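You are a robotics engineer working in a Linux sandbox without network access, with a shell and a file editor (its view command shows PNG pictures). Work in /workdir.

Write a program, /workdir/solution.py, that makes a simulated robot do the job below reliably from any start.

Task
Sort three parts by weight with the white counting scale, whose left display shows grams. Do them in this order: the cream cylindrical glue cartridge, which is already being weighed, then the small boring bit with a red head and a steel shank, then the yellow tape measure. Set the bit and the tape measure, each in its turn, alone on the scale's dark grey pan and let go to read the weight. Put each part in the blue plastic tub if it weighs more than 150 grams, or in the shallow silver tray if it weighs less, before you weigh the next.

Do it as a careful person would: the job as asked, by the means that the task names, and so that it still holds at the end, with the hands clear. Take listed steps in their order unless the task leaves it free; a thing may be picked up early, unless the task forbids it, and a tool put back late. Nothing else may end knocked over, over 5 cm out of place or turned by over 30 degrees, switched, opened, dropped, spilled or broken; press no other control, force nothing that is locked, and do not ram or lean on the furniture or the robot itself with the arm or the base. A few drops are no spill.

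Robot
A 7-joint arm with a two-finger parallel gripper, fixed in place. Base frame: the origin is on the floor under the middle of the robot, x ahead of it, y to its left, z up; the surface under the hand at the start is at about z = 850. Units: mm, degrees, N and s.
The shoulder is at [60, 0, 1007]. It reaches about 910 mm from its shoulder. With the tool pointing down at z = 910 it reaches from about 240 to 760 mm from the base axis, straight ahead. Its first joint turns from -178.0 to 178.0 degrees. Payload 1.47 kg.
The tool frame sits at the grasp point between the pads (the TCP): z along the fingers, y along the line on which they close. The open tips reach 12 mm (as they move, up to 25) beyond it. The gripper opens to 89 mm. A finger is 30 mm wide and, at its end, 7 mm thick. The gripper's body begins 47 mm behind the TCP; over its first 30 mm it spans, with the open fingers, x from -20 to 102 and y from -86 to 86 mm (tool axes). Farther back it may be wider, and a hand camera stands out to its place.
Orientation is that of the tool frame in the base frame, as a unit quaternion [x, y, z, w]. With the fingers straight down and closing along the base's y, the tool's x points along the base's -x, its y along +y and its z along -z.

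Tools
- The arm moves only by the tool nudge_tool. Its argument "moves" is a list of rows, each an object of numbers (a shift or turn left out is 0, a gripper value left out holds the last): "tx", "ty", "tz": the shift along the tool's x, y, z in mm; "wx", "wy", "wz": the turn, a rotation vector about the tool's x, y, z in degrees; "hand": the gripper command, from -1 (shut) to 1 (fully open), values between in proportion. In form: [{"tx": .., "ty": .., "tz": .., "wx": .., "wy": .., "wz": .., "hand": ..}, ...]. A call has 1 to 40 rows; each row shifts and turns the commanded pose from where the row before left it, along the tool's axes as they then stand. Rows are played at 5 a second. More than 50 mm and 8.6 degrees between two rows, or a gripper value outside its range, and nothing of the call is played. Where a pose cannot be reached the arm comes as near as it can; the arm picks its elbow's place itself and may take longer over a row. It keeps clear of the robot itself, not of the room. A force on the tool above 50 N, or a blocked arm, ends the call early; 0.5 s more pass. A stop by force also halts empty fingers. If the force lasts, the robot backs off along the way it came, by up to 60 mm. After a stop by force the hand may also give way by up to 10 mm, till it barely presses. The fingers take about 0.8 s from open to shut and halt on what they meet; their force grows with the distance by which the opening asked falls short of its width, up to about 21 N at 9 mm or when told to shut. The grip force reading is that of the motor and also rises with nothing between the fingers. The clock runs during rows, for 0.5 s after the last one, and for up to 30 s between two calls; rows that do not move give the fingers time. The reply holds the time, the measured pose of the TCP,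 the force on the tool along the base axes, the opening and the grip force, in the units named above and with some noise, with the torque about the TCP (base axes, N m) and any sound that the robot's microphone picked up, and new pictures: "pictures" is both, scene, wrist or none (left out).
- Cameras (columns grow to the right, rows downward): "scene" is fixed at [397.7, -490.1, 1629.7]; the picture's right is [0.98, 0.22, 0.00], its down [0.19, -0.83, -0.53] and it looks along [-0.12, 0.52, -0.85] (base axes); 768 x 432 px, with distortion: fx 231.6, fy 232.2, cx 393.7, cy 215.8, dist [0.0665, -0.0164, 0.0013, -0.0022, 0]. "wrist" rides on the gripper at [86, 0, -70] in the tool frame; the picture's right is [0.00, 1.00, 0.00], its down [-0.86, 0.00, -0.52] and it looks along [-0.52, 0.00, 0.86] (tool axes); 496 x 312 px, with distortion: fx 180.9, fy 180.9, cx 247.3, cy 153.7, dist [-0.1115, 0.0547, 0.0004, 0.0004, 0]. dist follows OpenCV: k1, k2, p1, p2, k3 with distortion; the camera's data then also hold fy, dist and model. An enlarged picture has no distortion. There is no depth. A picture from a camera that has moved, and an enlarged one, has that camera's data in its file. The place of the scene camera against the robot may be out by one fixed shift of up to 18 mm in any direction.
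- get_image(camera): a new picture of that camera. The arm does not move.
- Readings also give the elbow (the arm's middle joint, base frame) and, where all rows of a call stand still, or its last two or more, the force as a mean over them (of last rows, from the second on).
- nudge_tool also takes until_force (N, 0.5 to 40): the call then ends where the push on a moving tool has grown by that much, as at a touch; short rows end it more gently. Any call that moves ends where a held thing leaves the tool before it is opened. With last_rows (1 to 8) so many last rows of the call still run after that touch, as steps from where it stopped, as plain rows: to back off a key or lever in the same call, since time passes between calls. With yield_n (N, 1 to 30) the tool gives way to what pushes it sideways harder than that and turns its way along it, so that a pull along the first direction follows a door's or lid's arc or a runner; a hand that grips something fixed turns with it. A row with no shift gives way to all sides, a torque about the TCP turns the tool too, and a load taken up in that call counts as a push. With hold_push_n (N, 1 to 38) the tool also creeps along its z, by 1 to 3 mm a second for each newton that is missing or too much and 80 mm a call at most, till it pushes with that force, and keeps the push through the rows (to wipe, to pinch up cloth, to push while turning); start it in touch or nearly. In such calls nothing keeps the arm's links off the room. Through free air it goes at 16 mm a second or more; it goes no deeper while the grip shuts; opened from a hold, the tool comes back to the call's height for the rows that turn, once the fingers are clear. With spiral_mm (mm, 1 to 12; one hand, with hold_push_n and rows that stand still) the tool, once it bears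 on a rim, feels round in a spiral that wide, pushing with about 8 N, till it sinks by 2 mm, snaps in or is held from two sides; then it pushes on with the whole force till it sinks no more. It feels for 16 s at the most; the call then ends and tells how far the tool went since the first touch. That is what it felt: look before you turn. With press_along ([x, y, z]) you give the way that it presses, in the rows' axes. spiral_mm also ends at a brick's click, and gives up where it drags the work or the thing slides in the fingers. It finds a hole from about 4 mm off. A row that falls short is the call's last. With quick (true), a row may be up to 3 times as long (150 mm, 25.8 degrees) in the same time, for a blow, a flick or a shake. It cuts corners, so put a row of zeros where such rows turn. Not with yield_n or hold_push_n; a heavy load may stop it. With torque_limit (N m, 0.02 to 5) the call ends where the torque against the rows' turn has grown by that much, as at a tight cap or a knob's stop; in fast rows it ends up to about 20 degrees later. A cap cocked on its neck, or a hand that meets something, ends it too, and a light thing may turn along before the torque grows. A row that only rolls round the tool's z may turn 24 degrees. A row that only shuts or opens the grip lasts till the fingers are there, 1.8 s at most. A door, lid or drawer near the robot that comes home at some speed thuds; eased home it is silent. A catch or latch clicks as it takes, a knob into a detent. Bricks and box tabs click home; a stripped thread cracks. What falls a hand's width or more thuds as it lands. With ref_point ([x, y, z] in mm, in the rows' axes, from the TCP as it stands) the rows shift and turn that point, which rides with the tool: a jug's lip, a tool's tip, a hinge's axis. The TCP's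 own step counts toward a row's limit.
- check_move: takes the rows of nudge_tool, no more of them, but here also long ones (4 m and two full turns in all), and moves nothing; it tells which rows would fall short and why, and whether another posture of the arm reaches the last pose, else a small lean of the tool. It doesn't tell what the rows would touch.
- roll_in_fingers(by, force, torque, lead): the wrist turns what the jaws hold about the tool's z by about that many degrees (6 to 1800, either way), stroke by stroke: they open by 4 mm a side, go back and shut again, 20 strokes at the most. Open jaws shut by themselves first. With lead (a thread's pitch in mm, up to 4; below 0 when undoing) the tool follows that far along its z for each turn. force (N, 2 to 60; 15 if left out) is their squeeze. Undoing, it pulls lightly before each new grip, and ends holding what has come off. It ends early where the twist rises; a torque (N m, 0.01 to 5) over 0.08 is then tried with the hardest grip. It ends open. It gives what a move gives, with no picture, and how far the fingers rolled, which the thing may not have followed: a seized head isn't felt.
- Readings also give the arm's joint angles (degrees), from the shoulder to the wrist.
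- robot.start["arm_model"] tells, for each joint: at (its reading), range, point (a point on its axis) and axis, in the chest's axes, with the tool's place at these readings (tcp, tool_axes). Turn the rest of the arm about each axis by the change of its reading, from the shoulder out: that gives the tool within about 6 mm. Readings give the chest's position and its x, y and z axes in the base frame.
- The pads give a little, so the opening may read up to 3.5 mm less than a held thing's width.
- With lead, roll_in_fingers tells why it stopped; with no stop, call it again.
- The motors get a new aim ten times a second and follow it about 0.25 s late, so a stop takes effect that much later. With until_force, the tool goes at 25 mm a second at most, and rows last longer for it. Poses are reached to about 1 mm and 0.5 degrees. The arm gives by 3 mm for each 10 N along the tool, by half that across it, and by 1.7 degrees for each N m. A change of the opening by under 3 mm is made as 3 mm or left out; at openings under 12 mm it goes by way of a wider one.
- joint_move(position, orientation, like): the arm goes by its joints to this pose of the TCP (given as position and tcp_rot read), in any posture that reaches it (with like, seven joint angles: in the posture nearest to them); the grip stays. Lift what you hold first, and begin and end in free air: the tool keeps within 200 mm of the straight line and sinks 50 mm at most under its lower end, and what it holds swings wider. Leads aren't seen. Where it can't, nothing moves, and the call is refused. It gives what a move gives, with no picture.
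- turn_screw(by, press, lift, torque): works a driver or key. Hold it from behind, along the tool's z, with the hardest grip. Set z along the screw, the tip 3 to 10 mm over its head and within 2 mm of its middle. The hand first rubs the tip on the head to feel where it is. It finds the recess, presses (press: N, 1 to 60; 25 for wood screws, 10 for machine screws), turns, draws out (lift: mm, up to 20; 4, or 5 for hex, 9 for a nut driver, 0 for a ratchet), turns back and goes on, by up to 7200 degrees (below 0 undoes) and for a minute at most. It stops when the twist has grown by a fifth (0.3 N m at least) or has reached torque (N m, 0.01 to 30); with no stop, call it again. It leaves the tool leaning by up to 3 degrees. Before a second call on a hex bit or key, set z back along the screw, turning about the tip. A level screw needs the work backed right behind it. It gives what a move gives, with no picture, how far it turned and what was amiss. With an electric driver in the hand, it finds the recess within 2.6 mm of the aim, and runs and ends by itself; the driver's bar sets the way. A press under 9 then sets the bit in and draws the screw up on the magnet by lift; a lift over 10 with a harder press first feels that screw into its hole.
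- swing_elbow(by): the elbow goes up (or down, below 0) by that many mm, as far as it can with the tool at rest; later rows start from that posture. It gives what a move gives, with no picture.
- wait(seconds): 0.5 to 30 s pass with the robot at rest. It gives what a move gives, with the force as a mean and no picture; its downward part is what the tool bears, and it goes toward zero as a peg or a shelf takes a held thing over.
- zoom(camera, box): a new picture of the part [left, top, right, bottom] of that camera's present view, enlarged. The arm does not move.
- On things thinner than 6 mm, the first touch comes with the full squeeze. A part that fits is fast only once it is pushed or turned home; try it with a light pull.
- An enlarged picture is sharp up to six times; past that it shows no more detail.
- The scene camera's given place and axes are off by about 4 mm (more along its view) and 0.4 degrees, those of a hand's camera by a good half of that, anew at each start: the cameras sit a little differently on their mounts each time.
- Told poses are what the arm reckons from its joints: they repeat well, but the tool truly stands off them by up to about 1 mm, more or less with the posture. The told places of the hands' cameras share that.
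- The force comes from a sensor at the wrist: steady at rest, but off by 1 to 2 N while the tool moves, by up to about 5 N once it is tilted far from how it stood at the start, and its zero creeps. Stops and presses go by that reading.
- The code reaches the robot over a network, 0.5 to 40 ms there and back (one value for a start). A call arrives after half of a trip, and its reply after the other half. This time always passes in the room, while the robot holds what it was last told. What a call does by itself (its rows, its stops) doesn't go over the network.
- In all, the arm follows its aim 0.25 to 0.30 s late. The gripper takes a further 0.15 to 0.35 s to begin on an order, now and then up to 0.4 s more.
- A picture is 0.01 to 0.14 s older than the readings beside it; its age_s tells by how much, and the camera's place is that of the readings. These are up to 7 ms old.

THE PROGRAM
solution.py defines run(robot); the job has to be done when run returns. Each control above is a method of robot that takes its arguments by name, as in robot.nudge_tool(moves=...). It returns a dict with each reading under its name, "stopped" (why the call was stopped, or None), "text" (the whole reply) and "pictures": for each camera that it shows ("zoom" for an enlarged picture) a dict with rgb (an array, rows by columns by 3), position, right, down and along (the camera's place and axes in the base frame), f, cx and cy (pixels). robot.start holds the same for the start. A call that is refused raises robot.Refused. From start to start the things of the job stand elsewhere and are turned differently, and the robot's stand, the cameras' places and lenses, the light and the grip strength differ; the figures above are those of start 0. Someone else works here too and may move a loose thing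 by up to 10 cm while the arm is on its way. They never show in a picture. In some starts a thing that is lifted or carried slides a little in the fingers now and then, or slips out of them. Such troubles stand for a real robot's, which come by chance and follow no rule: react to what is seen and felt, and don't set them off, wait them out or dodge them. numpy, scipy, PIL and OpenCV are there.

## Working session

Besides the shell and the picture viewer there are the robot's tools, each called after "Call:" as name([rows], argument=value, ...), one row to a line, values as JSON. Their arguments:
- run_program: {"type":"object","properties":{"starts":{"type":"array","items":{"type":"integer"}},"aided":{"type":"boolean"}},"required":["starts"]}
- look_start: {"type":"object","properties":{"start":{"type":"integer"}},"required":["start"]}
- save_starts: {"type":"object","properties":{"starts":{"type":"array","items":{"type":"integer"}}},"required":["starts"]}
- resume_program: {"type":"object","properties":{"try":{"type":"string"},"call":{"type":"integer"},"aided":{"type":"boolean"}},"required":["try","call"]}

Start 0 reads:
time: 0.0
position: [316.1, 231.2, 1250.3]
tcp_rot: [-0.001, 1.0, 0.0, 0.0]
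wrist_force: [0.0, 0.0, 0.0]
ft_torque: [0.0, 0.0, 0.0]
grip_width: 88.8
finger_force: 0.0
joint angles: [43.4, -14.9, -1.0, 84.2, -0.3, 110.6, -137.7]
elbow: [43.1, -17.1, 1304.0]
chest position: [-0.1, 0.0, 1007.0]
chest axes: [[1.0, 0.0004, 0.0], [-0.0004, 1.0, 0.0], [0.0, 0.0, 1.0]]
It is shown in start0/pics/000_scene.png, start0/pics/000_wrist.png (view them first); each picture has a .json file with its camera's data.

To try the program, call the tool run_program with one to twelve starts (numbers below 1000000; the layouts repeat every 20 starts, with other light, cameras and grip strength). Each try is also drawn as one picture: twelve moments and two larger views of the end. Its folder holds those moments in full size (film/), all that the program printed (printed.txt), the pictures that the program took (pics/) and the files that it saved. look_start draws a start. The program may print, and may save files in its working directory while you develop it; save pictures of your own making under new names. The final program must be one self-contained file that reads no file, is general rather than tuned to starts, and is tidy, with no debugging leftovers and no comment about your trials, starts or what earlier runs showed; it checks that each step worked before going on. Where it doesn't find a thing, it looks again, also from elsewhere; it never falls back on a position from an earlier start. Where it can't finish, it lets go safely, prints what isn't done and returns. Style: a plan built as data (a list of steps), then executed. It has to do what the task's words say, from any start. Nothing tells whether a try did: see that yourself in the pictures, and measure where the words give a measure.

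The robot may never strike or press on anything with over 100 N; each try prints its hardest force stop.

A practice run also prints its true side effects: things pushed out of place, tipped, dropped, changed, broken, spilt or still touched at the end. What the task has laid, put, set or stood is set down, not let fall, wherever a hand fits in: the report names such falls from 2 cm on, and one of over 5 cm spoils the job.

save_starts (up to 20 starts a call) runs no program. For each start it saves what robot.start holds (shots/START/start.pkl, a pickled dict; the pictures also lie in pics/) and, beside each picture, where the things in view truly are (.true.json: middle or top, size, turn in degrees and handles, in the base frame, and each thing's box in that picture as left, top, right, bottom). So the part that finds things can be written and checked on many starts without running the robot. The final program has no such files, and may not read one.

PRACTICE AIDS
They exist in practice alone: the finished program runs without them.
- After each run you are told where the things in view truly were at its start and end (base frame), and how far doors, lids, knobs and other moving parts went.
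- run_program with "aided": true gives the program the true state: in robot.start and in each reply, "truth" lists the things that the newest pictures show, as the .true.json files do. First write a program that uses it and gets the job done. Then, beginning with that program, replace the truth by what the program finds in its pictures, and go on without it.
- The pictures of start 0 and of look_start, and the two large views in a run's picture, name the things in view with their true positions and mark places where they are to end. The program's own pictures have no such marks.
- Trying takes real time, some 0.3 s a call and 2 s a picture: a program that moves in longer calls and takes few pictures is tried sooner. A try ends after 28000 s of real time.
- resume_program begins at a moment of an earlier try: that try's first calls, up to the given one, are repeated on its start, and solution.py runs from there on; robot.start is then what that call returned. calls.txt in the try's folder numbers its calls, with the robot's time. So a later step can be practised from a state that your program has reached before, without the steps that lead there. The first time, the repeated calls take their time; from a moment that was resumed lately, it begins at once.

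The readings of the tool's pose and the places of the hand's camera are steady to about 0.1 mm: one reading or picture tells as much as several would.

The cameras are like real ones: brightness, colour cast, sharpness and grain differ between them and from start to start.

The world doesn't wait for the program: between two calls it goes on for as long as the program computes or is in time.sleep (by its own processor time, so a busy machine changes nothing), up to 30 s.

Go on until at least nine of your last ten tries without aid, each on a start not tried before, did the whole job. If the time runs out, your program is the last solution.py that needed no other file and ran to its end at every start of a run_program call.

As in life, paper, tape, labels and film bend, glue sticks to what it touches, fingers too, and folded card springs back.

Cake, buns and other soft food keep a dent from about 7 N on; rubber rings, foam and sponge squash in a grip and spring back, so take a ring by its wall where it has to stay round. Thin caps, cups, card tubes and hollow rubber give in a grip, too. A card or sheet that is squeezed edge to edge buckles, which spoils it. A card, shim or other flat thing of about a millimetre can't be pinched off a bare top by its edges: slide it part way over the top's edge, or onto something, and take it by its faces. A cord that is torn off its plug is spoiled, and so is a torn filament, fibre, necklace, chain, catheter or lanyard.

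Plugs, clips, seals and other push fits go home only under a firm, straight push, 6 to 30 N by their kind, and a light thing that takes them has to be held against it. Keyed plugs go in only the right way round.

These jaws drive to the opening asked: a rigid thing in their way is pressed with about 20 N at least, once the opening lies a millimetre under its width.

```bash
cd /workdir; ls -laR . | head -50; cat start0/pics/*.json; nproc; free -g; python3 -V; pip list 2>/dev/null
```

```text
.:
total 16
drwxr-xr-x  4 agent agent 4096 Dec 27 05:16 .
drwxr-xr-x 22 root  root  4096 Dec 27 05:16 ..
drwxr-xr-x  2 agent agent 4096 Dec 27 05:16 pics
drwxr-xr-x  3 agent agent 4096 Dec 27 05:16 start0

./pics:
total 8
drwxr-xr-x 2 agent agent 4096 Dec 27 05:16 .
drwxr-xr-x 4 agent agent 4096 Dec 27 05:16 ..

./start0:
total 12
drwxr-xr-x 3 agent agent 4096 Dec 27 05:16 .
drwxr-xr-x 4 agent agent 4096 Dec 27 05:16 ..
drwxr-xr-x 2 agent agent 4096 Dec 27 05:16 pics

./start0/pics:
total 728
drwxr-xr-x 2 agent agent   4096 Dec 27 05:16 .
drwxr-xr-x 3 agent agent   4096 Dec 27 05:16 ..
-rw-r--r-- 1 agent agent    274 Jan  1  1970 000_scene.json
-rw-r--r-- 1 agent agent 484816 Jan  1  1970 000_scene.png
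-rw-r--r-- 1 agent agent    270 Jan  1  1970 000_wrist.json
-rw-r--r-- 1 agent agent 238749 Jan  1  1970 000_wrist.png
{"position": [397.7, -490.1, 1629.7], "right": [0.9758, 0.2185, 0.0], "down": [0.1853, -0.8276, -0.5298], "along": [-0.1157, 0.517, -0.8481], "f": 231.6, "cx": 393.7, "cy": 215.8, "fy": 232.2, "dist": [0.0665, -0.0164, 0.0013, -0.0022, 0], "model": "radial", "age_s": 0.062}{"position": [230.0, 231.5, 1320.0], "right": [-0.002, 1.0, 0.0001], "down": [0.8551, 0.0017, 0.5183], "along": [0.5183, 0.0012, -0.8551], "f": 180.9, "cx": 247.3, "cy": 153.7, "fy": 180.9, "dist": [-0.1115, 0.0547, 0.0004, 0.0004, 0], "model": "radial", "age_s": 0.025}2
               total        used        free      shared  buff/cache   available
Mem:               3           0           3           0           0           3
Swap:              0           0           0
Python 3.13.15
```

View /workdir/start0/pics/000_scene.png

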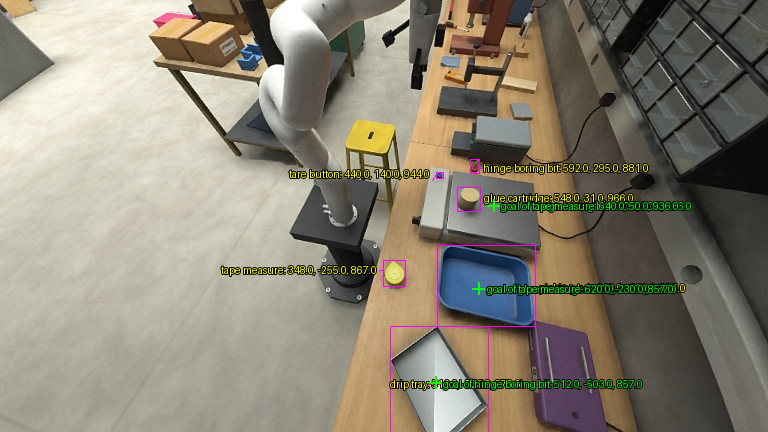

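View /workdir/start0/pics/000_wrist.png

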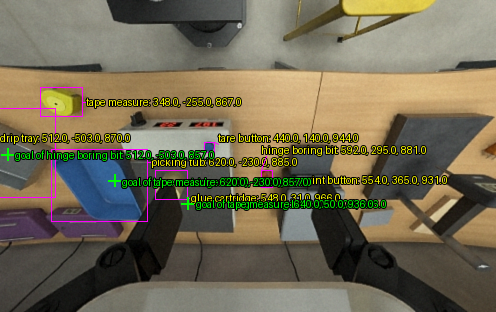

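Call:
save_starts(starts=[0,1,2,3,4,5,6,7,8,9,10,11,12,13,14,15,16,17,18,19])

```text
shots/0: start.pkl, pics/000_scene.true.json, pics/000_wrist.true.json
shots/1: start.pkl, pics/000_scene.true.json, pics/000_wrist.true.json
shots/2: start.pkl, pics/000_scene.true.json, pics/000_wrist.true.json
shots/3: start.pkl, pics/000_scene.true.json, pics/000_wrist.true.json
shots/4: start.pkl, pics/000_scene.true.json, pics/000_wrist.true.json
shots/5: start.pkl, pics/000_scene.true.json, pics/000_wrist.true.json
shots/6: start.pkl, pics/000_scene.true.json, pics/000_wrist.true.json
shots/7: start.pkl, pics/000_scene.true.json, pics/000_wrist.true.json
shots/8: start.pkl, pics/000_scene.true.json, pics/000_wrist.true.json
shots/9: start.pkl, pics/000_scene.true.json, pics/000_wrist.true.json
shots/10: start.pkl, pics/000_scene.true.json, pics/000_wrist.true.json
shots/11: start.pkl, pics/000_scene.true.json, pics/000_wrist.true.json
shots/12: start.pkl, pics/000_scene.true.json, pics/000_wrist.true.json
shots/13: start.pkl, pics/000_scene.true.json, pics/000_wrist.true.json
shots/14: start.pkl, pics/000_scene.true.json, pics/000_wrist.true.json
shots/15: start.pkl, pics/000_scene.true.json, pics/000_wrist.true.json
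shots/16: start.pkl, pics/000_scene.true.json, pics/000_wrist.true.json
shots/17: start.pkl, pics/000_scene.true.json, pics/000_wrist.true.json
shots/18: start.pkl, pics/000_scene.true.json, pics/000_wrist.true.json
shots/19: start.pkl, pics/000_scene.true.json, pics/000_wrist.true.json
```

```bash
cd /workdir; python3 -c "
import numpy, scipy, cv2, PIL
print(numpy.__version__, scipy.__version__, cv2.__version__, PIL.__version__)
"; python3 -c "import torch" ; python3 -c "import sklearn"; python3 -c "import matplotlib"; which gcc g++ cc
```

```text
2.3.5 1.16.1 4.12.0 12.3.0Traceback (most recent call last):
  File "<string>", line 1, in <module>
    import torch
ModuleNotFoundError: No module named 'torch'
Traceback (most recent call last):
  File "<string>", line 1, in <module>
    import sklearn
ModuleNotFoundError: No module named 'sklearn'
Traceback (most recent call last):
  File "<string>", line 1, in <module>
    import matplotlib
ModuleNotFoundError: No module named 'matplotlib'
which: no gcc in (/usr/local/sbin:/usr/local/bin:/usr/sbin:/usr/bin:/sbin:/bin)
which: no g++ in (/usr/local/sbin:/usr/local/bin:/usr/sbin:/usr/bin:/sbin:/bin)
which: no cc in (/usr/local/sbin:/usr/local/bin:/usr/sbin:/usr/bin:/sbin:/bin)
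```

```bash
cd /workdir; ls -R shots/0; cat shots/0/pics/*.true.json; python3 -c "
import pickle
s=pickle.load(open('shots/0/start.pkl','rb'))
for k,v in s.items():
    if k=='pictures':
        for c,p in v.items():
            print(c,{a:(b if a!='rgb' else b.shape) for a,b in p.items()})
    else: print(k,repr(v))
"
```

```text
shots/0:
pics
start.pkl

shots/0/pics:
000_scene.json
000_scene.png
000_scene.true.json
000_wrist.json
000_wrist.png
000_wrist.true.json
{"time_s": 0.0, "things": [{"name": "glue cartridge", "centre": [548.0, 31.0, 966.0], "size": [62.0, 62.0, 60.0], "yaw": -31.0, "tilt": 0, "foot_top_z": [936.0, 996.0], "box": [457, 187, 480, 211]}, {"name": "picking tub", "centre": [620.0, -230.0, 885.0], "size": [260.0, 190.0, 70.0], "yaw": -180.0, "tilt": 0, "foot_top_z": [850.0, 920.0], "box": [437, 245, 535, 326]}, {"name": "hinge boring bit", "centre": [592.0, 295.0, 881.0], "size": [35.0, 35.0, 62.0], "yaw": -16.0, "tilt": 0, "foot_top_z": [850.0, 912.0], "box": [470, 159, 479, 173]}, {"name": "scale pan", "top": [640.0, 50.0, 936.0], "size": [250.0, 280.0], "yaw": -90.0}, {"name": "drip tray", "centre": [512.0, -503.0, 870.0], "size": [200.0, 160.0, 40.0], "yaw": -46.0, "tilt": 0, "foot_top_z": [850.0, 890.0], "box": [390, 326, 488, 444]}, {"name": "tape measure", "centre": [348.0, -255.0, 867.0], "size": [68.0, 66.0, 34.0], "yaw": 153.0, "tilt": 0, "foot_top_z": [850.0, 884.0], "box": [383, 260, 405, 286]}, {"name": "tare button", "centre": [440.0, 140.0, 944.0], "handles": [[440.0, 140.0, 950.0]], "moves": "slides", "axis": [0.0, 0.0, -1.0], "now": -0.0, "shut_open": [0.0, 4.0], "box": [436, 172, 443, 178]}, {"name": "print button", "centre": [554.0, 365.0, 931.0], "handles": [[548.0, 365.0, 931.0]], "moves": "slides", "axis": [1.0, 0.0, 0.0], "now":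 -0.0, "shut_open": [0.0, 4.0]}]}{"time_s": 0.0, "things": [{"name": "glue cartridge", "centre": [548.0, 31.0, 966.0], "size": [62.0, 62.0, 60.0], "yaw": -31.0, "tilt": 0, "foot_top_z": [936.0, 996.0], "box": [155, 170, 187, 199]}, {"name": "picking tub", "centre": [620.0, -230.0, 885.0], "size": [260.0, 190.0, 70.0], "yaw": -180.0, "tilt": 0, "foot_top_z": [850.0, 920.0], "box": [51, 149, 147, 221]}, {"name": "hinge boring bit", "centre": [592.0, 295.0, 881.0], "size": [35.0, 35.0, 62.0], "yaw": -16.0, "tilt": 0, "foot_top_z": [850.0, 912.0], "box": [261, 170, 272, 187]}, {"name": "scale pan", "top": [640.0, 50.0, 936.0], "size": [250.0, 280.0], "yaw": -90.0}, {"name": "drip tray", "centre": [512.0, -503.0, 870.0], "size": [200.0, 160.0, 40.0], "yaw": -46.0, "tilt": 0, "foot_top_z": [850.0, 890.0], "box": [-85, 108, 55, 197]}, {"name": "tape measure", "centre": [348.0, -255.0, 867.0], "size": [68.0, 66.0, 34.0], "yaw": 153.0, "tilt": 0, "foot_top_z": [850.0, 884.0], "box": [40, 87, 82, 116]}, {"name": "tare button", "centre": [440.0, 140.0, 944.0], "handles": [[440.0, 140.0, 950.0]], "moves": "slides", "axis": [0.0, 0.0, -1.0], "now": -0.0, "shut_open": [0.0, 4.0], "box": [204, 142, 214, 152]}, {"name": "print button", "centre": [554.0, 365.0, 931.0], "handles": [[548.0, 365.0, 931.0]], "moves": "slides", "axis": [1.0, 0.0, 0.0], "now": -0.0, "shut_open": [0.0, 4.0], "box": [291, 177, 298, 184]}]}stopped None
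text 'time: 0.0\nposition: [316.1, 231.2, 1250.3]\ntcp_rot: [-0.001, 1.0, 0.0, 0.0]\nwrist_force: [0.0, 0.0, 0.0]\nft_torque: [0.0, 0.0, 0.0]\ngrip_width: 88.8\nfinger_force: 0.0\njoint angles: [43.4, -14.9, -1.0, 84.2, -0.3, 110.6, -137.7]\nelbow: [43.1, -17.1, 1304.0]\nchest position: [-0.1, 0.0, 1007.0]\nchest axes: [[1.0, 0.0004, 0.0], [-0.0004, 1.0, 0.0], [0.0, 0.0, 1.0]]'
time 0.0
position [316.1, 231.2, 1250.3]
tcp_rot [-0.001, 1.0, 0.0, 0.0]
wrist_force [0.0, 0.0, 0.0]
ft_torque [0.0, 0.0, 0.0]
grip_width 88.8
finger_force 0.0
joint angles [43.4, -14.9, -1.0, 84.2, -0.3, 110.6, -137.7]
elbow [43.1, -17.1, 1304.0]
chest position [-0.1, 0.0, 1007.0]
chest axes [[1.0, 0.0004, 0.0], [-0.0004, 1.0, 0.0], [0.0, 0.0, 1.0]]
scene {'position': array([ 397.7, -490.1, 1629.7]), 'right': array([0.9758, 0.2185, 0.    ]), 'down': array([ 0.1853, -0.8276, -0.5298]), 'along': array([-0.1157,  0.517 , -0.8481]), 'f': 231.6, 'cx': 393.7, 'cy': 215.8, 'fy': 232.2, 'dist': array([ 0.0665, -0.0164,  0.0013, -0.0022,  0.    ]), 'model': 'radial', 'age_s': 0.062, 'rgb': (432, 768, 3)}
wrist {'position': array([ 230. ,  231.5, 1320. ]), 'right': array([-2.e-03,  1.e+00,  1.e-04]), 'down': array([0.8551, 0.0017, 0.5183]), 'along': array([ 0.5183,  0.0012, -0.8551]), 'f': 180.9, 'cx': 247.3, 'cy': 153.7, 'fy': 180.9, 'dist': array([-0.1115,  0.0547,  0.0004,  0.0004,  0.    ]), 'model': 'radial', 'age_s': 0.025, 'rgb': (312, 496, 3)}
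arm_model {'at': [43.42, -14.86, -1.01, 84.22, -0.26, 110.6, -137.68], 'range': [[-175.0, 175.0], [-116.0, 118.0], [-175.0, 175.0], [-3.0, 181.0], [-175.0, 175.0], [-95.0, 178.0], [-175.0, 175.0]], 'point': [[60.0, 0.0, 0.0], [60.0, 0.0, 0.0], [5.4, -51.7, 283.2], [42.9, -17.5, 296.7], [259.8, 179.8, 489.9], [259.8, 179.8, 489.9], [316.0, 231.0, 393.0]], 'axis': [[0.0, 0.0, 1.0], [-0.6874, 0.7263, 0.0], [-0.1863, -0.1763, 0.9666], [-0.6749, 0.7379, 0.0045], [0.6916, 0.6304, 0.3525], [-0.6737, 0.739, 0.0002], [0.0004, 0.0006, -1.0]], 'slides': [False, False, False, False, False, False, False], 'tcp': [316.1, 231.1, 243.2], 'tool_axes': [[-1.0, -0.0006, -0.0004], [-0.0006, 1.0, 0.0006], [0.0004, 0.0006, -1.0]]}
```

```bash
cd /workdir; python3 -c "
import pickle,json
import numpy as np
for i in range(20):
    s=pickle.load(open(f'shots/{i}/start.pkl','rb'))
    t={}
    for c in ('scene','wrist'):
        for th in json.load(open(f'shots/{i}/pics/000_{c}.true.json'))['things']:
            t.setdefault(th['name'],th)
    print('==',i,s['position'],s['tcp_rot'],s['chest position'],s['pictures']['scene']['position'],s['pictures']['scene']['f'],s['pictures']['wrist']['f'])
    for n in sorted(t):
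        th=t[n]
        print('   ',n,th.get('centre',th.get('top')),th.get('size'),th.get('yaw'),th.get('tilt'),th.get('foot_top_z'))
"
python3 -c "
from PIL import Image
for k in range(4):
    W=Image.new('RGB',(768*2,432*3))
    for j in range(5):
        W.paste(Image.open(f'/workdir/shots/{k*5+j}/pics/000_scene.png'),((j%2)*768,(j//2)*432))
    W.save(f'/tmp/sc{k}.png')
for k in range(2):
    W=Image.new('RGB',(496*3,312*4))
    for j in range(10):
        W.paste(Image.open(f'/workdir/shots/{k*10+j}/pics/000_wrist.png'),((j%3)*496,(j//3)*312))
    W.save(f'/tmp/wr{k}.png')
"
```

```text
== 0 [316.1, 231.2, 1250.3] [-0.001, 1.0, 0.0, 0.0] [-0.1, 0.0, 1007.0] [ 397.7 -490.1 1629.7] 231.6 180.9
    drip tray [512.0, -503.0, 870.0] [200.0, 160.0, 40.0] -46.0 0 [850.0, 890.0]
    glue cartridge [548.0, 31.0, 966.0] [62.0, 62.0, 60.0] -31.0 0 [936.0, 996.0]
    hinge boring bit [592.0, 295.0, 881.0] [35.0, 35.0, 62.0] -16.0 0 [850.0, 912.0]
    picking tub [620.0, -230.0, 885.0] [260.0, 190.0, 70.0] -180.0 0 [850.0, 920.0]
    print button [554.0, 365.0, 931.0] None None None None
    scale pan [640.0, 50.0, 936.0] [250.0, 280.0] -90.0 None None
    tape measure [348.0, -255.0, 867.0] [68.0, 66.0, 34.0] 153.0 0 [850.0, 884.0]
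    tare button [440.0, 140.0, 944.0] None None None None
== 1 [319.6, -12.6, 1231.4] [-0.001, 1.0, 0.002, -0.001] [-0.1, -0.1, 1007.1] [  52.6 -636.7 1632.4] 251.8 180.9
    drip tray [545.0, -500.0, 870.0] [200.0, 160.0, 40.0] -63.0 0 [850.0, 890.0]
    glue cartridge [599.0, 107.0, 966.0] [62.0, 62.0, 60.0] 4.0 0 [936.0, 996.0]
    hinge boring bit [400.0, 518.0, 881.0] [35.0, 35.0, 62.0] -43.0 0 [850.0, 912.0]
    picking tub [640.0, -190.0, 885.0] [260.0, 190.0, 70.0] 87.0 0 [850.0, 920.0]
    piece weight dial [438.0, 0.0, 895.0] None None None None
    scale pan [690.0, 100.0, 936.0] [250.0, 280.0] -90.0 None None
    tape measure [368.0, -339.0, 867.0] [68.0, 66.0, 34.0] -87.0 0 [850.0, 884.0]
    tare button [490.0, 190.0, 944.0] None None None None
== 2 [418.8, -123.3, 1185.8] [-0.001, 1.0, 0.0, 0.0] [0.1, -0.0, 1006.9] [  52.  -635.7 1473.2] 293.1 180.9
    counting scale [650.0, 100.0, 894.0] [280.0, 400.0, 88.0] -90.0 0 [850.0, 938.0]
    drip tray [622.0, -503.0, 870.0] [200.0, 160.0, 40.0] 54.0 0 [850.0, 890.0]
    glue cartridge [622.0, 12.0, 966.0] [62.0, 62.0, 60.0] 63.0 0 [936.0, 996.0]
    hinge boring bit [407.0, 106.0, 881.0] [35.0, 35.0, 62.0] 121.0 0 [850.0, 912.0]
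    picking tub [628.0, -222.0, 885.0] [260.0, 190.0, 70.0] -164.0 0 [850.0, 920.0]
    piece weight dial [438.0, 0.0, 895.0] None None None None
    scale pan [690.0, 100.0, 930.0] None None None None
    tape measure [397.0, -243.0, 867.0] [68.0, 66.0, 34.0] -148.0 0 [850.0, 884.0]
    tare button [490.0, 190.0, 944.0] None None None None
== 3 [321.3, 294.0, 1216.3] [0.0, 1.0, 0.0, 0.0] [0.1, -0.1, 1007.1] [ 400.8 -488.4 1470.7] 231.4 180.9
    drip tray [607.0, -365.0, 870.0] [200.0, 160.0, 40.0] -152.0 0 [850.0, 890.0]
    glue cartridge [692.0, 232.0, 966.0] [62.0, 62.0, 60.0] -167.0 0 [936.0, 996.0]
    hinge boring bit [469.0, 433.0, 881.0] [35.0, 35.0, 62.0] -89.0 0 [850.0, 912.0]
    picking tub [720.0, -130.0, 885.0] [260.0, 190.0, 70.0] -180.0 0 [850.0, 920.0]
    piece weight dial [488.0, 50.0, 895.0] None None None None
    scale pan [740.0, 150.0, 936.0] [250.0, 280.0] -90.0 None None
    tape measure [435.0, -50.0, 867.0] [68.0, 66.0, 34.0] 85.0 0 [850.0, 884.0]
    tare button [540.0, 240.0, 944.0] None None None None
== 4 [320.2, -16.6, 1239.2] [-0.001, 1.0, 0.0, 0.001] [-0.1, -0.1, 1006.9] [  66.3 -500.6 1475.8] 231.4 180.9
    drip tray [437.0, -649.0, 870.0] [200.0, 160.0, 40.0] -129.0 0 [850.0, 890.0]
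    glue cartridge [660.0, 63.0, 966.0] [62.0, 62.0, 60.0] -50.0 0 [936.0, 996.0]
    hinge boring bit [459.0, 223.0, 881.0] [35.0, 35.0, 62.0] 100.0 0 [850.0, 912.0]
    picking tub [670.0, -230.0, 885.0] [260.0, 190.0, 70.0] -180.0 0 [850.0, 920.0]
    piece weight dial [438.0, -50.0, 895.0] None None None None
    scale pan [690.0, 50.0, 936.0] [250.0, 280.0] -90.0 None None
    tape measure [382.0, -308.0, 867.0] [68.0, 66.0, 34.0] 118.0 0 [850.0, 884.0]
    tare button [490.0, 140.0, 944.0] None None None None
== 5 [351.5, 252.1, 1229.1] [-0.001, 1.0, 0.001, 0.001] [0.1, 0.0, 1006.9] [  54.1 -637.6 1631.8] 336.7 180.9
    counting scale [600.0, 150.0, 894.0] [280.0, 400.0, 88.0] -90.0 0 [850.0, 938.0]
    drip tray [526.0, -430.0, 870.0] [200.0, 160.0, 40.0] 50.0 0 [850.0, 890.0]
    glue cartridge [543.0, 112.0, 966.0] [62.0, 62.0, 60.0] -134.0 0 [936.0, 996.0]
    hinge boring bit [429.0, 454.0, 881.0] [35.0, 35.0, 62.0] -177.0 0 [850.0, 912.0]
    picking tub [620.0, -130.0, 885.0] [260.0, 190.0, 70.0] -180.0 0 [850.0, 920.0]
    piece weight dial [388.0, 50.0, 895.0] None None None None
    print button [554.0, 465.0, 931.0] None None None None
    scale pan [640.0, 150.0, 936.0] [250.0, 280.0] -90.0 None None
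    tape measure [337.0, -1.0, 867.0] [68.0, 66.0, 34.0] -58.0 0 [850.0, 884.0]
    tare button [440.0, 240.0, 944.0] None None None None
== 6 [300.4, 250.9, 1246.0] [0.0, 1.0, 0.001, 0.0] [-0.2, 0.1, 1007.1] [  57.2 -636.8 1473.9] 287.9 180.9
    drip tray [570.0, -503.0, 870.0] [200.0, 160.0, 40.0] 171.0 0 [850.0, 890.0]
    glue cartridge [741.0, 191.0, 966.0] [62.0, 62.0, 60.0] -136.0 0 [936.0, 996.0]
    hinge boring bit [492.0, 523.0, 881.0] [35.0, 35.0, 62.0] -44.0 0 [850.0, 912.0]
    picking tub [674.0, -165.0, 885.0] [260.0, 190.0, 70.0] 12.0 0 [850.0, 920.0]
    piece weight dial [488.0, 50.0, 895.0] None None None None
    scale pan [740.0, 150.0, 936.0] [250.0, 280.0] -90.0 None None
    tape measure [464.0, -320.0, 867.0] [68.0, 66.0, 34.0] 27.0 0 [850.0, 884.0]
    tare button [540.0, 240.0, 944.0] None None None None
== 7 [292.1, 131.1, 1270.2] [-0.002, 1.0, 0.0, -0.001] [-0.0, -0.1, 1007.0] [  54.8 -635.3 1474.5] 304.5 180.9
    drip tray [595.0, -451.0, 870.0] [200.0, 160.0, 40.0] 85.0 0 [850.0, 890.0]
    glue cartridge [719.0, 187.0, 966.0] [62.0, 62.0, 60.0] 71.0 0 [936.0, 996.0]
    hinge boring bit [414.0, 109.0, 881.0] [35.0, 35.0, 62.0] -2.0 0 [850.0, 912.0]
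    picking tub [670.0, -180.0, 885.0] [260.0, 190.0, 70.0] -180.0 0 [850.0, 920.0]
    piece weight dial [438.0, 0.0, 895.0] None None None None
    scale pan [690.0, 100.0, 936.0] [250.0, 280.0] -90.0 None None
    tape measure [491.0, -113.0, 867.0] [68.0, 66.0, 34.0] 0.0 0 [850.0, 884.0]
    tare button [490.0, 190.0, 944.0] None None None None
== 8 [356.6, 236.3, 1152.0] [0.0, 1.0, 0.0, 0.0] [-0.1, 0.1, 1006.9] [  53.1 -487.6 1471.6] 259.4 180.9
    counting scale [650.0, 100.0, 894.0] [280.0, 400.0, 88.0] -90.0 0 [850.0, 938.0]
    drip tray [598.0, -411.0, 870.0] [200.0, 160.0, 40.0] -69.0 0 [850.0, 890.0]
    glue cartridge [786.0, 86.0, 966.0] [62.0, 62.0, 60.0] 30.0 0 [936.0, 996.0]
    hinge boring bit [390.0, 424.0, 881.0] [35.0, 35.0, 62.0] -119.0 0 [850.0, 912.0]
    picking tub [670.0, -180.0, 885.0] [260.0, 190.0, 70.0] 180.0 0 [850.0, 920.0]
    piece weight dial [438.0, 0.0, 895.0] None None None None
    print button [604.0, 415.0, 931.0] None None None None
    scale pan [690.0, 100.0, 936.0] [250.0, 280.0] -90.0 None None
    tape measure [471.0, -122.0, 867.0] [68.0, 66.0, 34.0] -33.0 0 [850.0, 884.0]
    tare button [490.0, 190.0, 944.0] None None None None
== 9 [390.9, 49.0, 1237.9] [0.0, 1.0, 0.0, 0.0] [0.1, 0.0, 1007.0] [  65.1 -496.7 1474.6] 262.4 180.9
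    drip tray [733.0, -473.0, 870.0] [200.0, 160.0, 40.0] -5.0 0 [850.0, 890.0]
    glue cartridge [736.0, 19.0, 966.0] [62.0, 62.0, 60.0] -152.0 0 [936.0, 996.0]
    hinge boring bit [410.0, 123.0, 881.0] [35.0, 35.0, 62.0] -20.0 0 [850.0, 912.0]
    picking tub [720.0, -180.0, 885.0] [260.0, 190.0, 70.0] -180.0 0 [850.0, 920.0]
    piece weight dial [488.0, 0.0, 895.0] None None None None
    scale pan [740.0, 100.0, 936.0] [250.0, 280.0] -90.0 None None
    tape measure [411.0, -53.0, 867.0] [68.0, 66.0, 34.0] 14.0 0 [850.0, 884.0]
    tare button [540.0, 190.0, 944.0] None None None None
== 10 [399.9, -63.6, 1187.3] [-0.001, 1.0, -0.001, 0.0] [0.0, -0.1, 1007.1] [ 405.2 -641.8 1629.3] 269.7 180.9
    drip tray [519.0, -527.0, 870.0] [200.0, 160.0, 40.0] 41.0 0 [850.0, 890.0]
    glue cartridge [640.0, 167.0, 966.0] [62.0, 62.0, 60.0] -18.0 0 [936.0, 996.0]
    hinge boring bit [477.0, 325.0, 881.0] [35.0, 35.0, 62.0] -69.0 0 [850.0, 912.0]
    picking tub [720.0, -130.0, 885.0] [260.0, 190.0, 70.0] 180.0 0 [850.0, 920.0]
    piece weight dial [488.0, 50.0, 895.0] None None None None
    scale pan [740.0, 150.0, 936.0] [250.0, 280.0] -90.0 None None
    tape measure [415.0, -236.0, 867.0] [68.0, 66.0, 34.0] -107.0 0 [850.0, 884.0]
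    tare button [540.0, 240.0, 944.0] None None None None
== 11 [315.0, 226.7, 1193.9] [0.0, 1.0, 0.0, -0.001] [-0.1, 0.1, 1007.0] [  53.9 -488.8 1470.8] 237.7 180.9
    counting scale [600.0, 100.0, 894.0] [280.0, 400.0, 88.0] -90.0 0 [850.0, 938.0]
    drip tray [435.0, -454.0, 870.0] [200.0, 160.0, 40.0] -48.0 0 [850.0, 890.0]
    glue cartridge [648.0, 65.0, 966.0] [62.0, 62.0, 60.0] -82.0 0 [936.0, 996.0]
    hinge boring bit [305.0, 557.0, 881.0] [35.0, 35.0, 62.0] -94.0 0 [850.0, 912.0]
    picking tub [620.0, -180.0, 885.0] [260.0, 190.0, 70.0] 180.0 0 [850.0, 920.0]
    piece weight dial [388.0, 0.0, 895.0] None None None None
    print button [554.0, 415.0, 931.0] None None None None
    scale pan [640.0, 100.0, 936.0] [250.0, 280.0] -90.0 None None
    tape measure [342.0, -144.0, 867.0] [68.0, 66.0, 34.0] -118.0 0 [850.0, 884.0]
    tare button [440.0, 190.0, 944.0] None None None None
== 12 [304.3, 246.5, 1262.5] [0.0, 1.0, 0.0, 0.0] [0.1, -0.0, 1006.9] [ 407.   492.8 1629.6] 256.6 180.9
    drip tray [527.0, -540.0, 870.0] [200.0, 160.0, 40.0] -130.0 0 [850.0, 890.0]
    glue cartridge [652.0, 249.0, 966.0] [62.0, 62.0, 60.0] -106.0 0 [936.0, 996.0]
    hinge boring bit [573.0, 394.0, 881.0] [35.0, 35.0, 62.0] 68.0 0 [850.0, 912.0]
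    picking tub [615.0, -250.0, 885.0] [260.0, 190.0, 70.0] -75.0 0 [850.0, 920.0]
    piece weight dial [388.0, 50.0, 895.0] None None None None
    scale pan [640.0, 150.0, 936.0] [250.0, 280.0] -90.0 None None
    tape measure [434.0, -224.0, 867.0] [68.0, 66.0, 34.0] 102.0 0 [850.0, 884.0]
    tare button [440.0, 240.0, 944.0] None None None None
== 13 [374.4, 114.2, 1240.6] [0.001, 1.0, 0.0, -0.001] [0.0, 0.1, 1006.9] [  57.5  499.  1628.3] 302.2 180.9
    drip tray [856.0, 0.0, 870.0] [200.0, 160.0, 40.0] 63.0 0 [850.0, 890.0]
    glue cartridge [528.0, 694.0, 966.0] [62.0, 62.0, 60.0] -55.0 0 [936.0, 996.0]
    hinge boring bit [32.0, 713.0, 881.0] [35.0, 35.0, 62.0] -100.0 0 [850.0, 912.0]
    picking tub [641.0, 180.0, 885.0] [260.0, 190.0, 70.0] 35.0 0 [850.0, 920.0]
    piece weight dial [345.0, 345.0, 895.0] None None None None
    scale pan [453.0, 594.0, 936.0] [250.0, 280.0] -45.0 None None
    tape measure [345.0, 272.0, 867.0] [68.0, 66.0, 34.0] 112.0 0 [850.0, 884.0]
== 14 [319.3, 29.3, 1253.5] [-0.002, 1.0, 0.001, 0.003] [-0.0, -0.2, 1007.1] [  58.7 -492.7 1630.5] 267.9 180.9
    drip tray [554.0, -450.0, 870.0] [200.0, 160.0, 40.0] -100.0 0 [850.0, 890.0]
    glue cartridge [551.0, 149.0, 967.0] [62.0, 62.0, 60.0] 114.0 2 [936.0, 999.0]
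    hinge boring bit [465.0, 494.0, 881.0] [35.0, 35.0, 62.0] 169.0 0 [850.0, 912.0]
    picking tub [636.0, -159.0, 885.0] [260.0, 190.0, 70.0] -4.0 0 [850.0, 920.0]
    piece weight dial [438.0, 0.0, 895.0] None None None None
    scale pan [690.0, 100.0, 936.0] [250.0, 280.0] -90.0 None None
    tape measure [398.0, -139.0, 867.0] [68.0, 66.0, 34.0] 172.0 0 [850.0, 884.0]
    tare button [490.0, 190.0, 944.0] None None None None
== 15 [295.6, -212.7, 1233.1] [0.0, 1.0, 0.0, 0.0] [0.0, 0.0, 1007.1] [ 405.4 -642.2 1629.2] 279.5 180.9
    drip tray [463.0, -611.0, 870.0] [200.0, 160.0, 40.0] 169.0 0 [850.0, 890.0]
    glue cartridge [549.0, 5.0, 967.0] [62.0, 62.0, 60.0] 157.0 2 [936.0, 999.0]
    hinge boring bit [385.0, 465.0, 881.0] [35.0, 35.0, 62.0] 36.0 0 [850.0, 912.0]
    picking tub [670.0, -180.0, 885.0] [260.0, 190.0, 70.0] -180.0 0 [850.0, 920.0]
    piece weight dial [438.0, 0.0, 895.0] None None None None
    scale pan [690.0, 100.0, 936.0] [250.0, 280.0] -90.0 None None
    tape measure [398.0, -198.0, 867.0] [68.0, 66.0, 34.0] 60.0 0 [850.0, 884.0]
== 16 [336.3, -135.0, 1184.0] [-0.001, 1.0, 0.0, 0.0] [-0.1, -0.2, 1007.1] [ 227.   635.1 1475.9] 265.3 180.9
    drip tray [577.0, -609.0, 870.0] [200.0, 160.0, 40.0] 34.0 0 [850.0, 890.0]
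    glue cartridge [570.0, 164.0, 966.0] [62.0, 62.0, 60.0] -154.0 0 [936.0, 996.0]
    hinge boring bit [569.0, 341.0, 881.0] [35.0, 35.0, 62.0] -113.0 0 [850.0, 912.0]
    picking tub [670.0, -130.0, 885.0] [260.0, 190.0, 70.0] 180.0 0 [850.0, 920.0]
    piece weight dial [438.0, 50.0, 895.0] None None None None
    scale pan [690.0, 150.0, 936.0] [250.0, 280.0] -90.0 None None
    tape measure [364.0, -217.0, 867.0] [68.0, 66.0, 34.0] 145.0 0 [850.0, 884.0]
== 17 [355.3, 165.7, 1243.7] [-0.002, 1.0, 0.001, 0.0] [0.1, 0.1, 1006.9] [  51.4  485.1 1473.9] 337.0 180.9
    counting scale [600.0, 100.0, 894.0] [280.0, 400.0, 88.0] -90.0 0 [850.0, 938.0]
    drip tray [446.0, -495.0, 870.0] [200.0, 160.0, 40.0] 171.0 0 [850.0, 890.0]
    glue cartridge [612.0, 28.0, 966.0] [62.0, 62.0, 60.0] -96.0 0 [936.0, 996.0]
    hinge boring bit [531.0, 282.0, 881.0] [35.0, 35.0, 62.0] -14.0 0 [850.0, 912.0]
    picking tub [541.0, -229.0, 885.0] [260.0, 190.0, 70.0] 102.0 0 [850.0, 920.0]
    piece weight dial [388.0, 0.0, 895.0] None None None None
    print button [554.0, 415.0, 931.0] None None None None
    scale pan [640.0, 100.0, 936.0] [250.0, 280.0] -90.0 None None
    tape measure [341.0, -256.0, 867.0] [68.0, 66.0, 34.0] 77.0 0 [850.0, 884.0]
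    tare button [440.0, 190.0, 944.0] None None None None
== 18 [343.2, 147.8, 1236.5] [0.0, 1.0, 0.0, 0.0] [-0.1, -0.0, 1007.0] [  65.  -641.1 1477.9] 310.7 180.9
    drip tray [646.0, -543.0, 870.0] [200.0, 160.0, 40.0] -105.0 0 [850.0, 890.0]
    glue cartridge [737.0, 190.0, 966.0] [62.0, 62.0, 60.0] -24.0 0 [936.0, 996.0]
    hinge boring bit [422.0, 500.0, 881.0] [35.0, 35.0, 62.0] -102.0 0 [850.0, 912.0]
    picking tub [670.0, -180.0, 885.0] [260.0, 190.0, 70.0] -180.0 0 [850.0, 920.0]
    piece weight dial [438.0, 0.0, 895.0] None None None None
    scale pan [690.0, 100.0, 936.0] [250.0, 280.0] -90.0 None None
    tape measure [419.0, -211.0, 867.0] [68.0, 66.0, 34.0] 83.0 0 [850.0, 884.0]
    tare button [490.0, 190.0, 944.0] None None None None
== 19 [320.0, 13.4, 1238.0] [0.0, 1.0, 0.0, 0.001] [-0.0, 0.1, 1007.1] [ 226.8 -636.6 1473.9] 318.6 180.9
    drip tray [703.0, -429.0, 870.0] [200.0, 160.0, 40.0] 26.0 0 [850.0, 890.0]
    glue cartridge [652.0, 97.0, 966.0] [62.0, 62.0, 60.0] 38.0 0 [936.0, 996.0]
    hinge boring bit [462.0, 225.0, 881.0] [35.0, 35.0, 62.0] 18.0 0 [850.0, 912.0]
    picking tub [685.0, -182.0, 885.0] [260.0, 190.0, 70.0] -179.0 0 [850.0, 920.0]
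    piece weight dial [488.0, 0.0, 895.0] None None None None
    scale pan [740.0, 100.0, 936.0] [250.0, 280.0] -90.0 None None
    tape measure [411.0, -356.0, 867.0] [68.0, 66.0, 34.0] 95.0 0 [850.0, 884.0]
    tare button [540.0, 190.0, 944.0] None None None None
```

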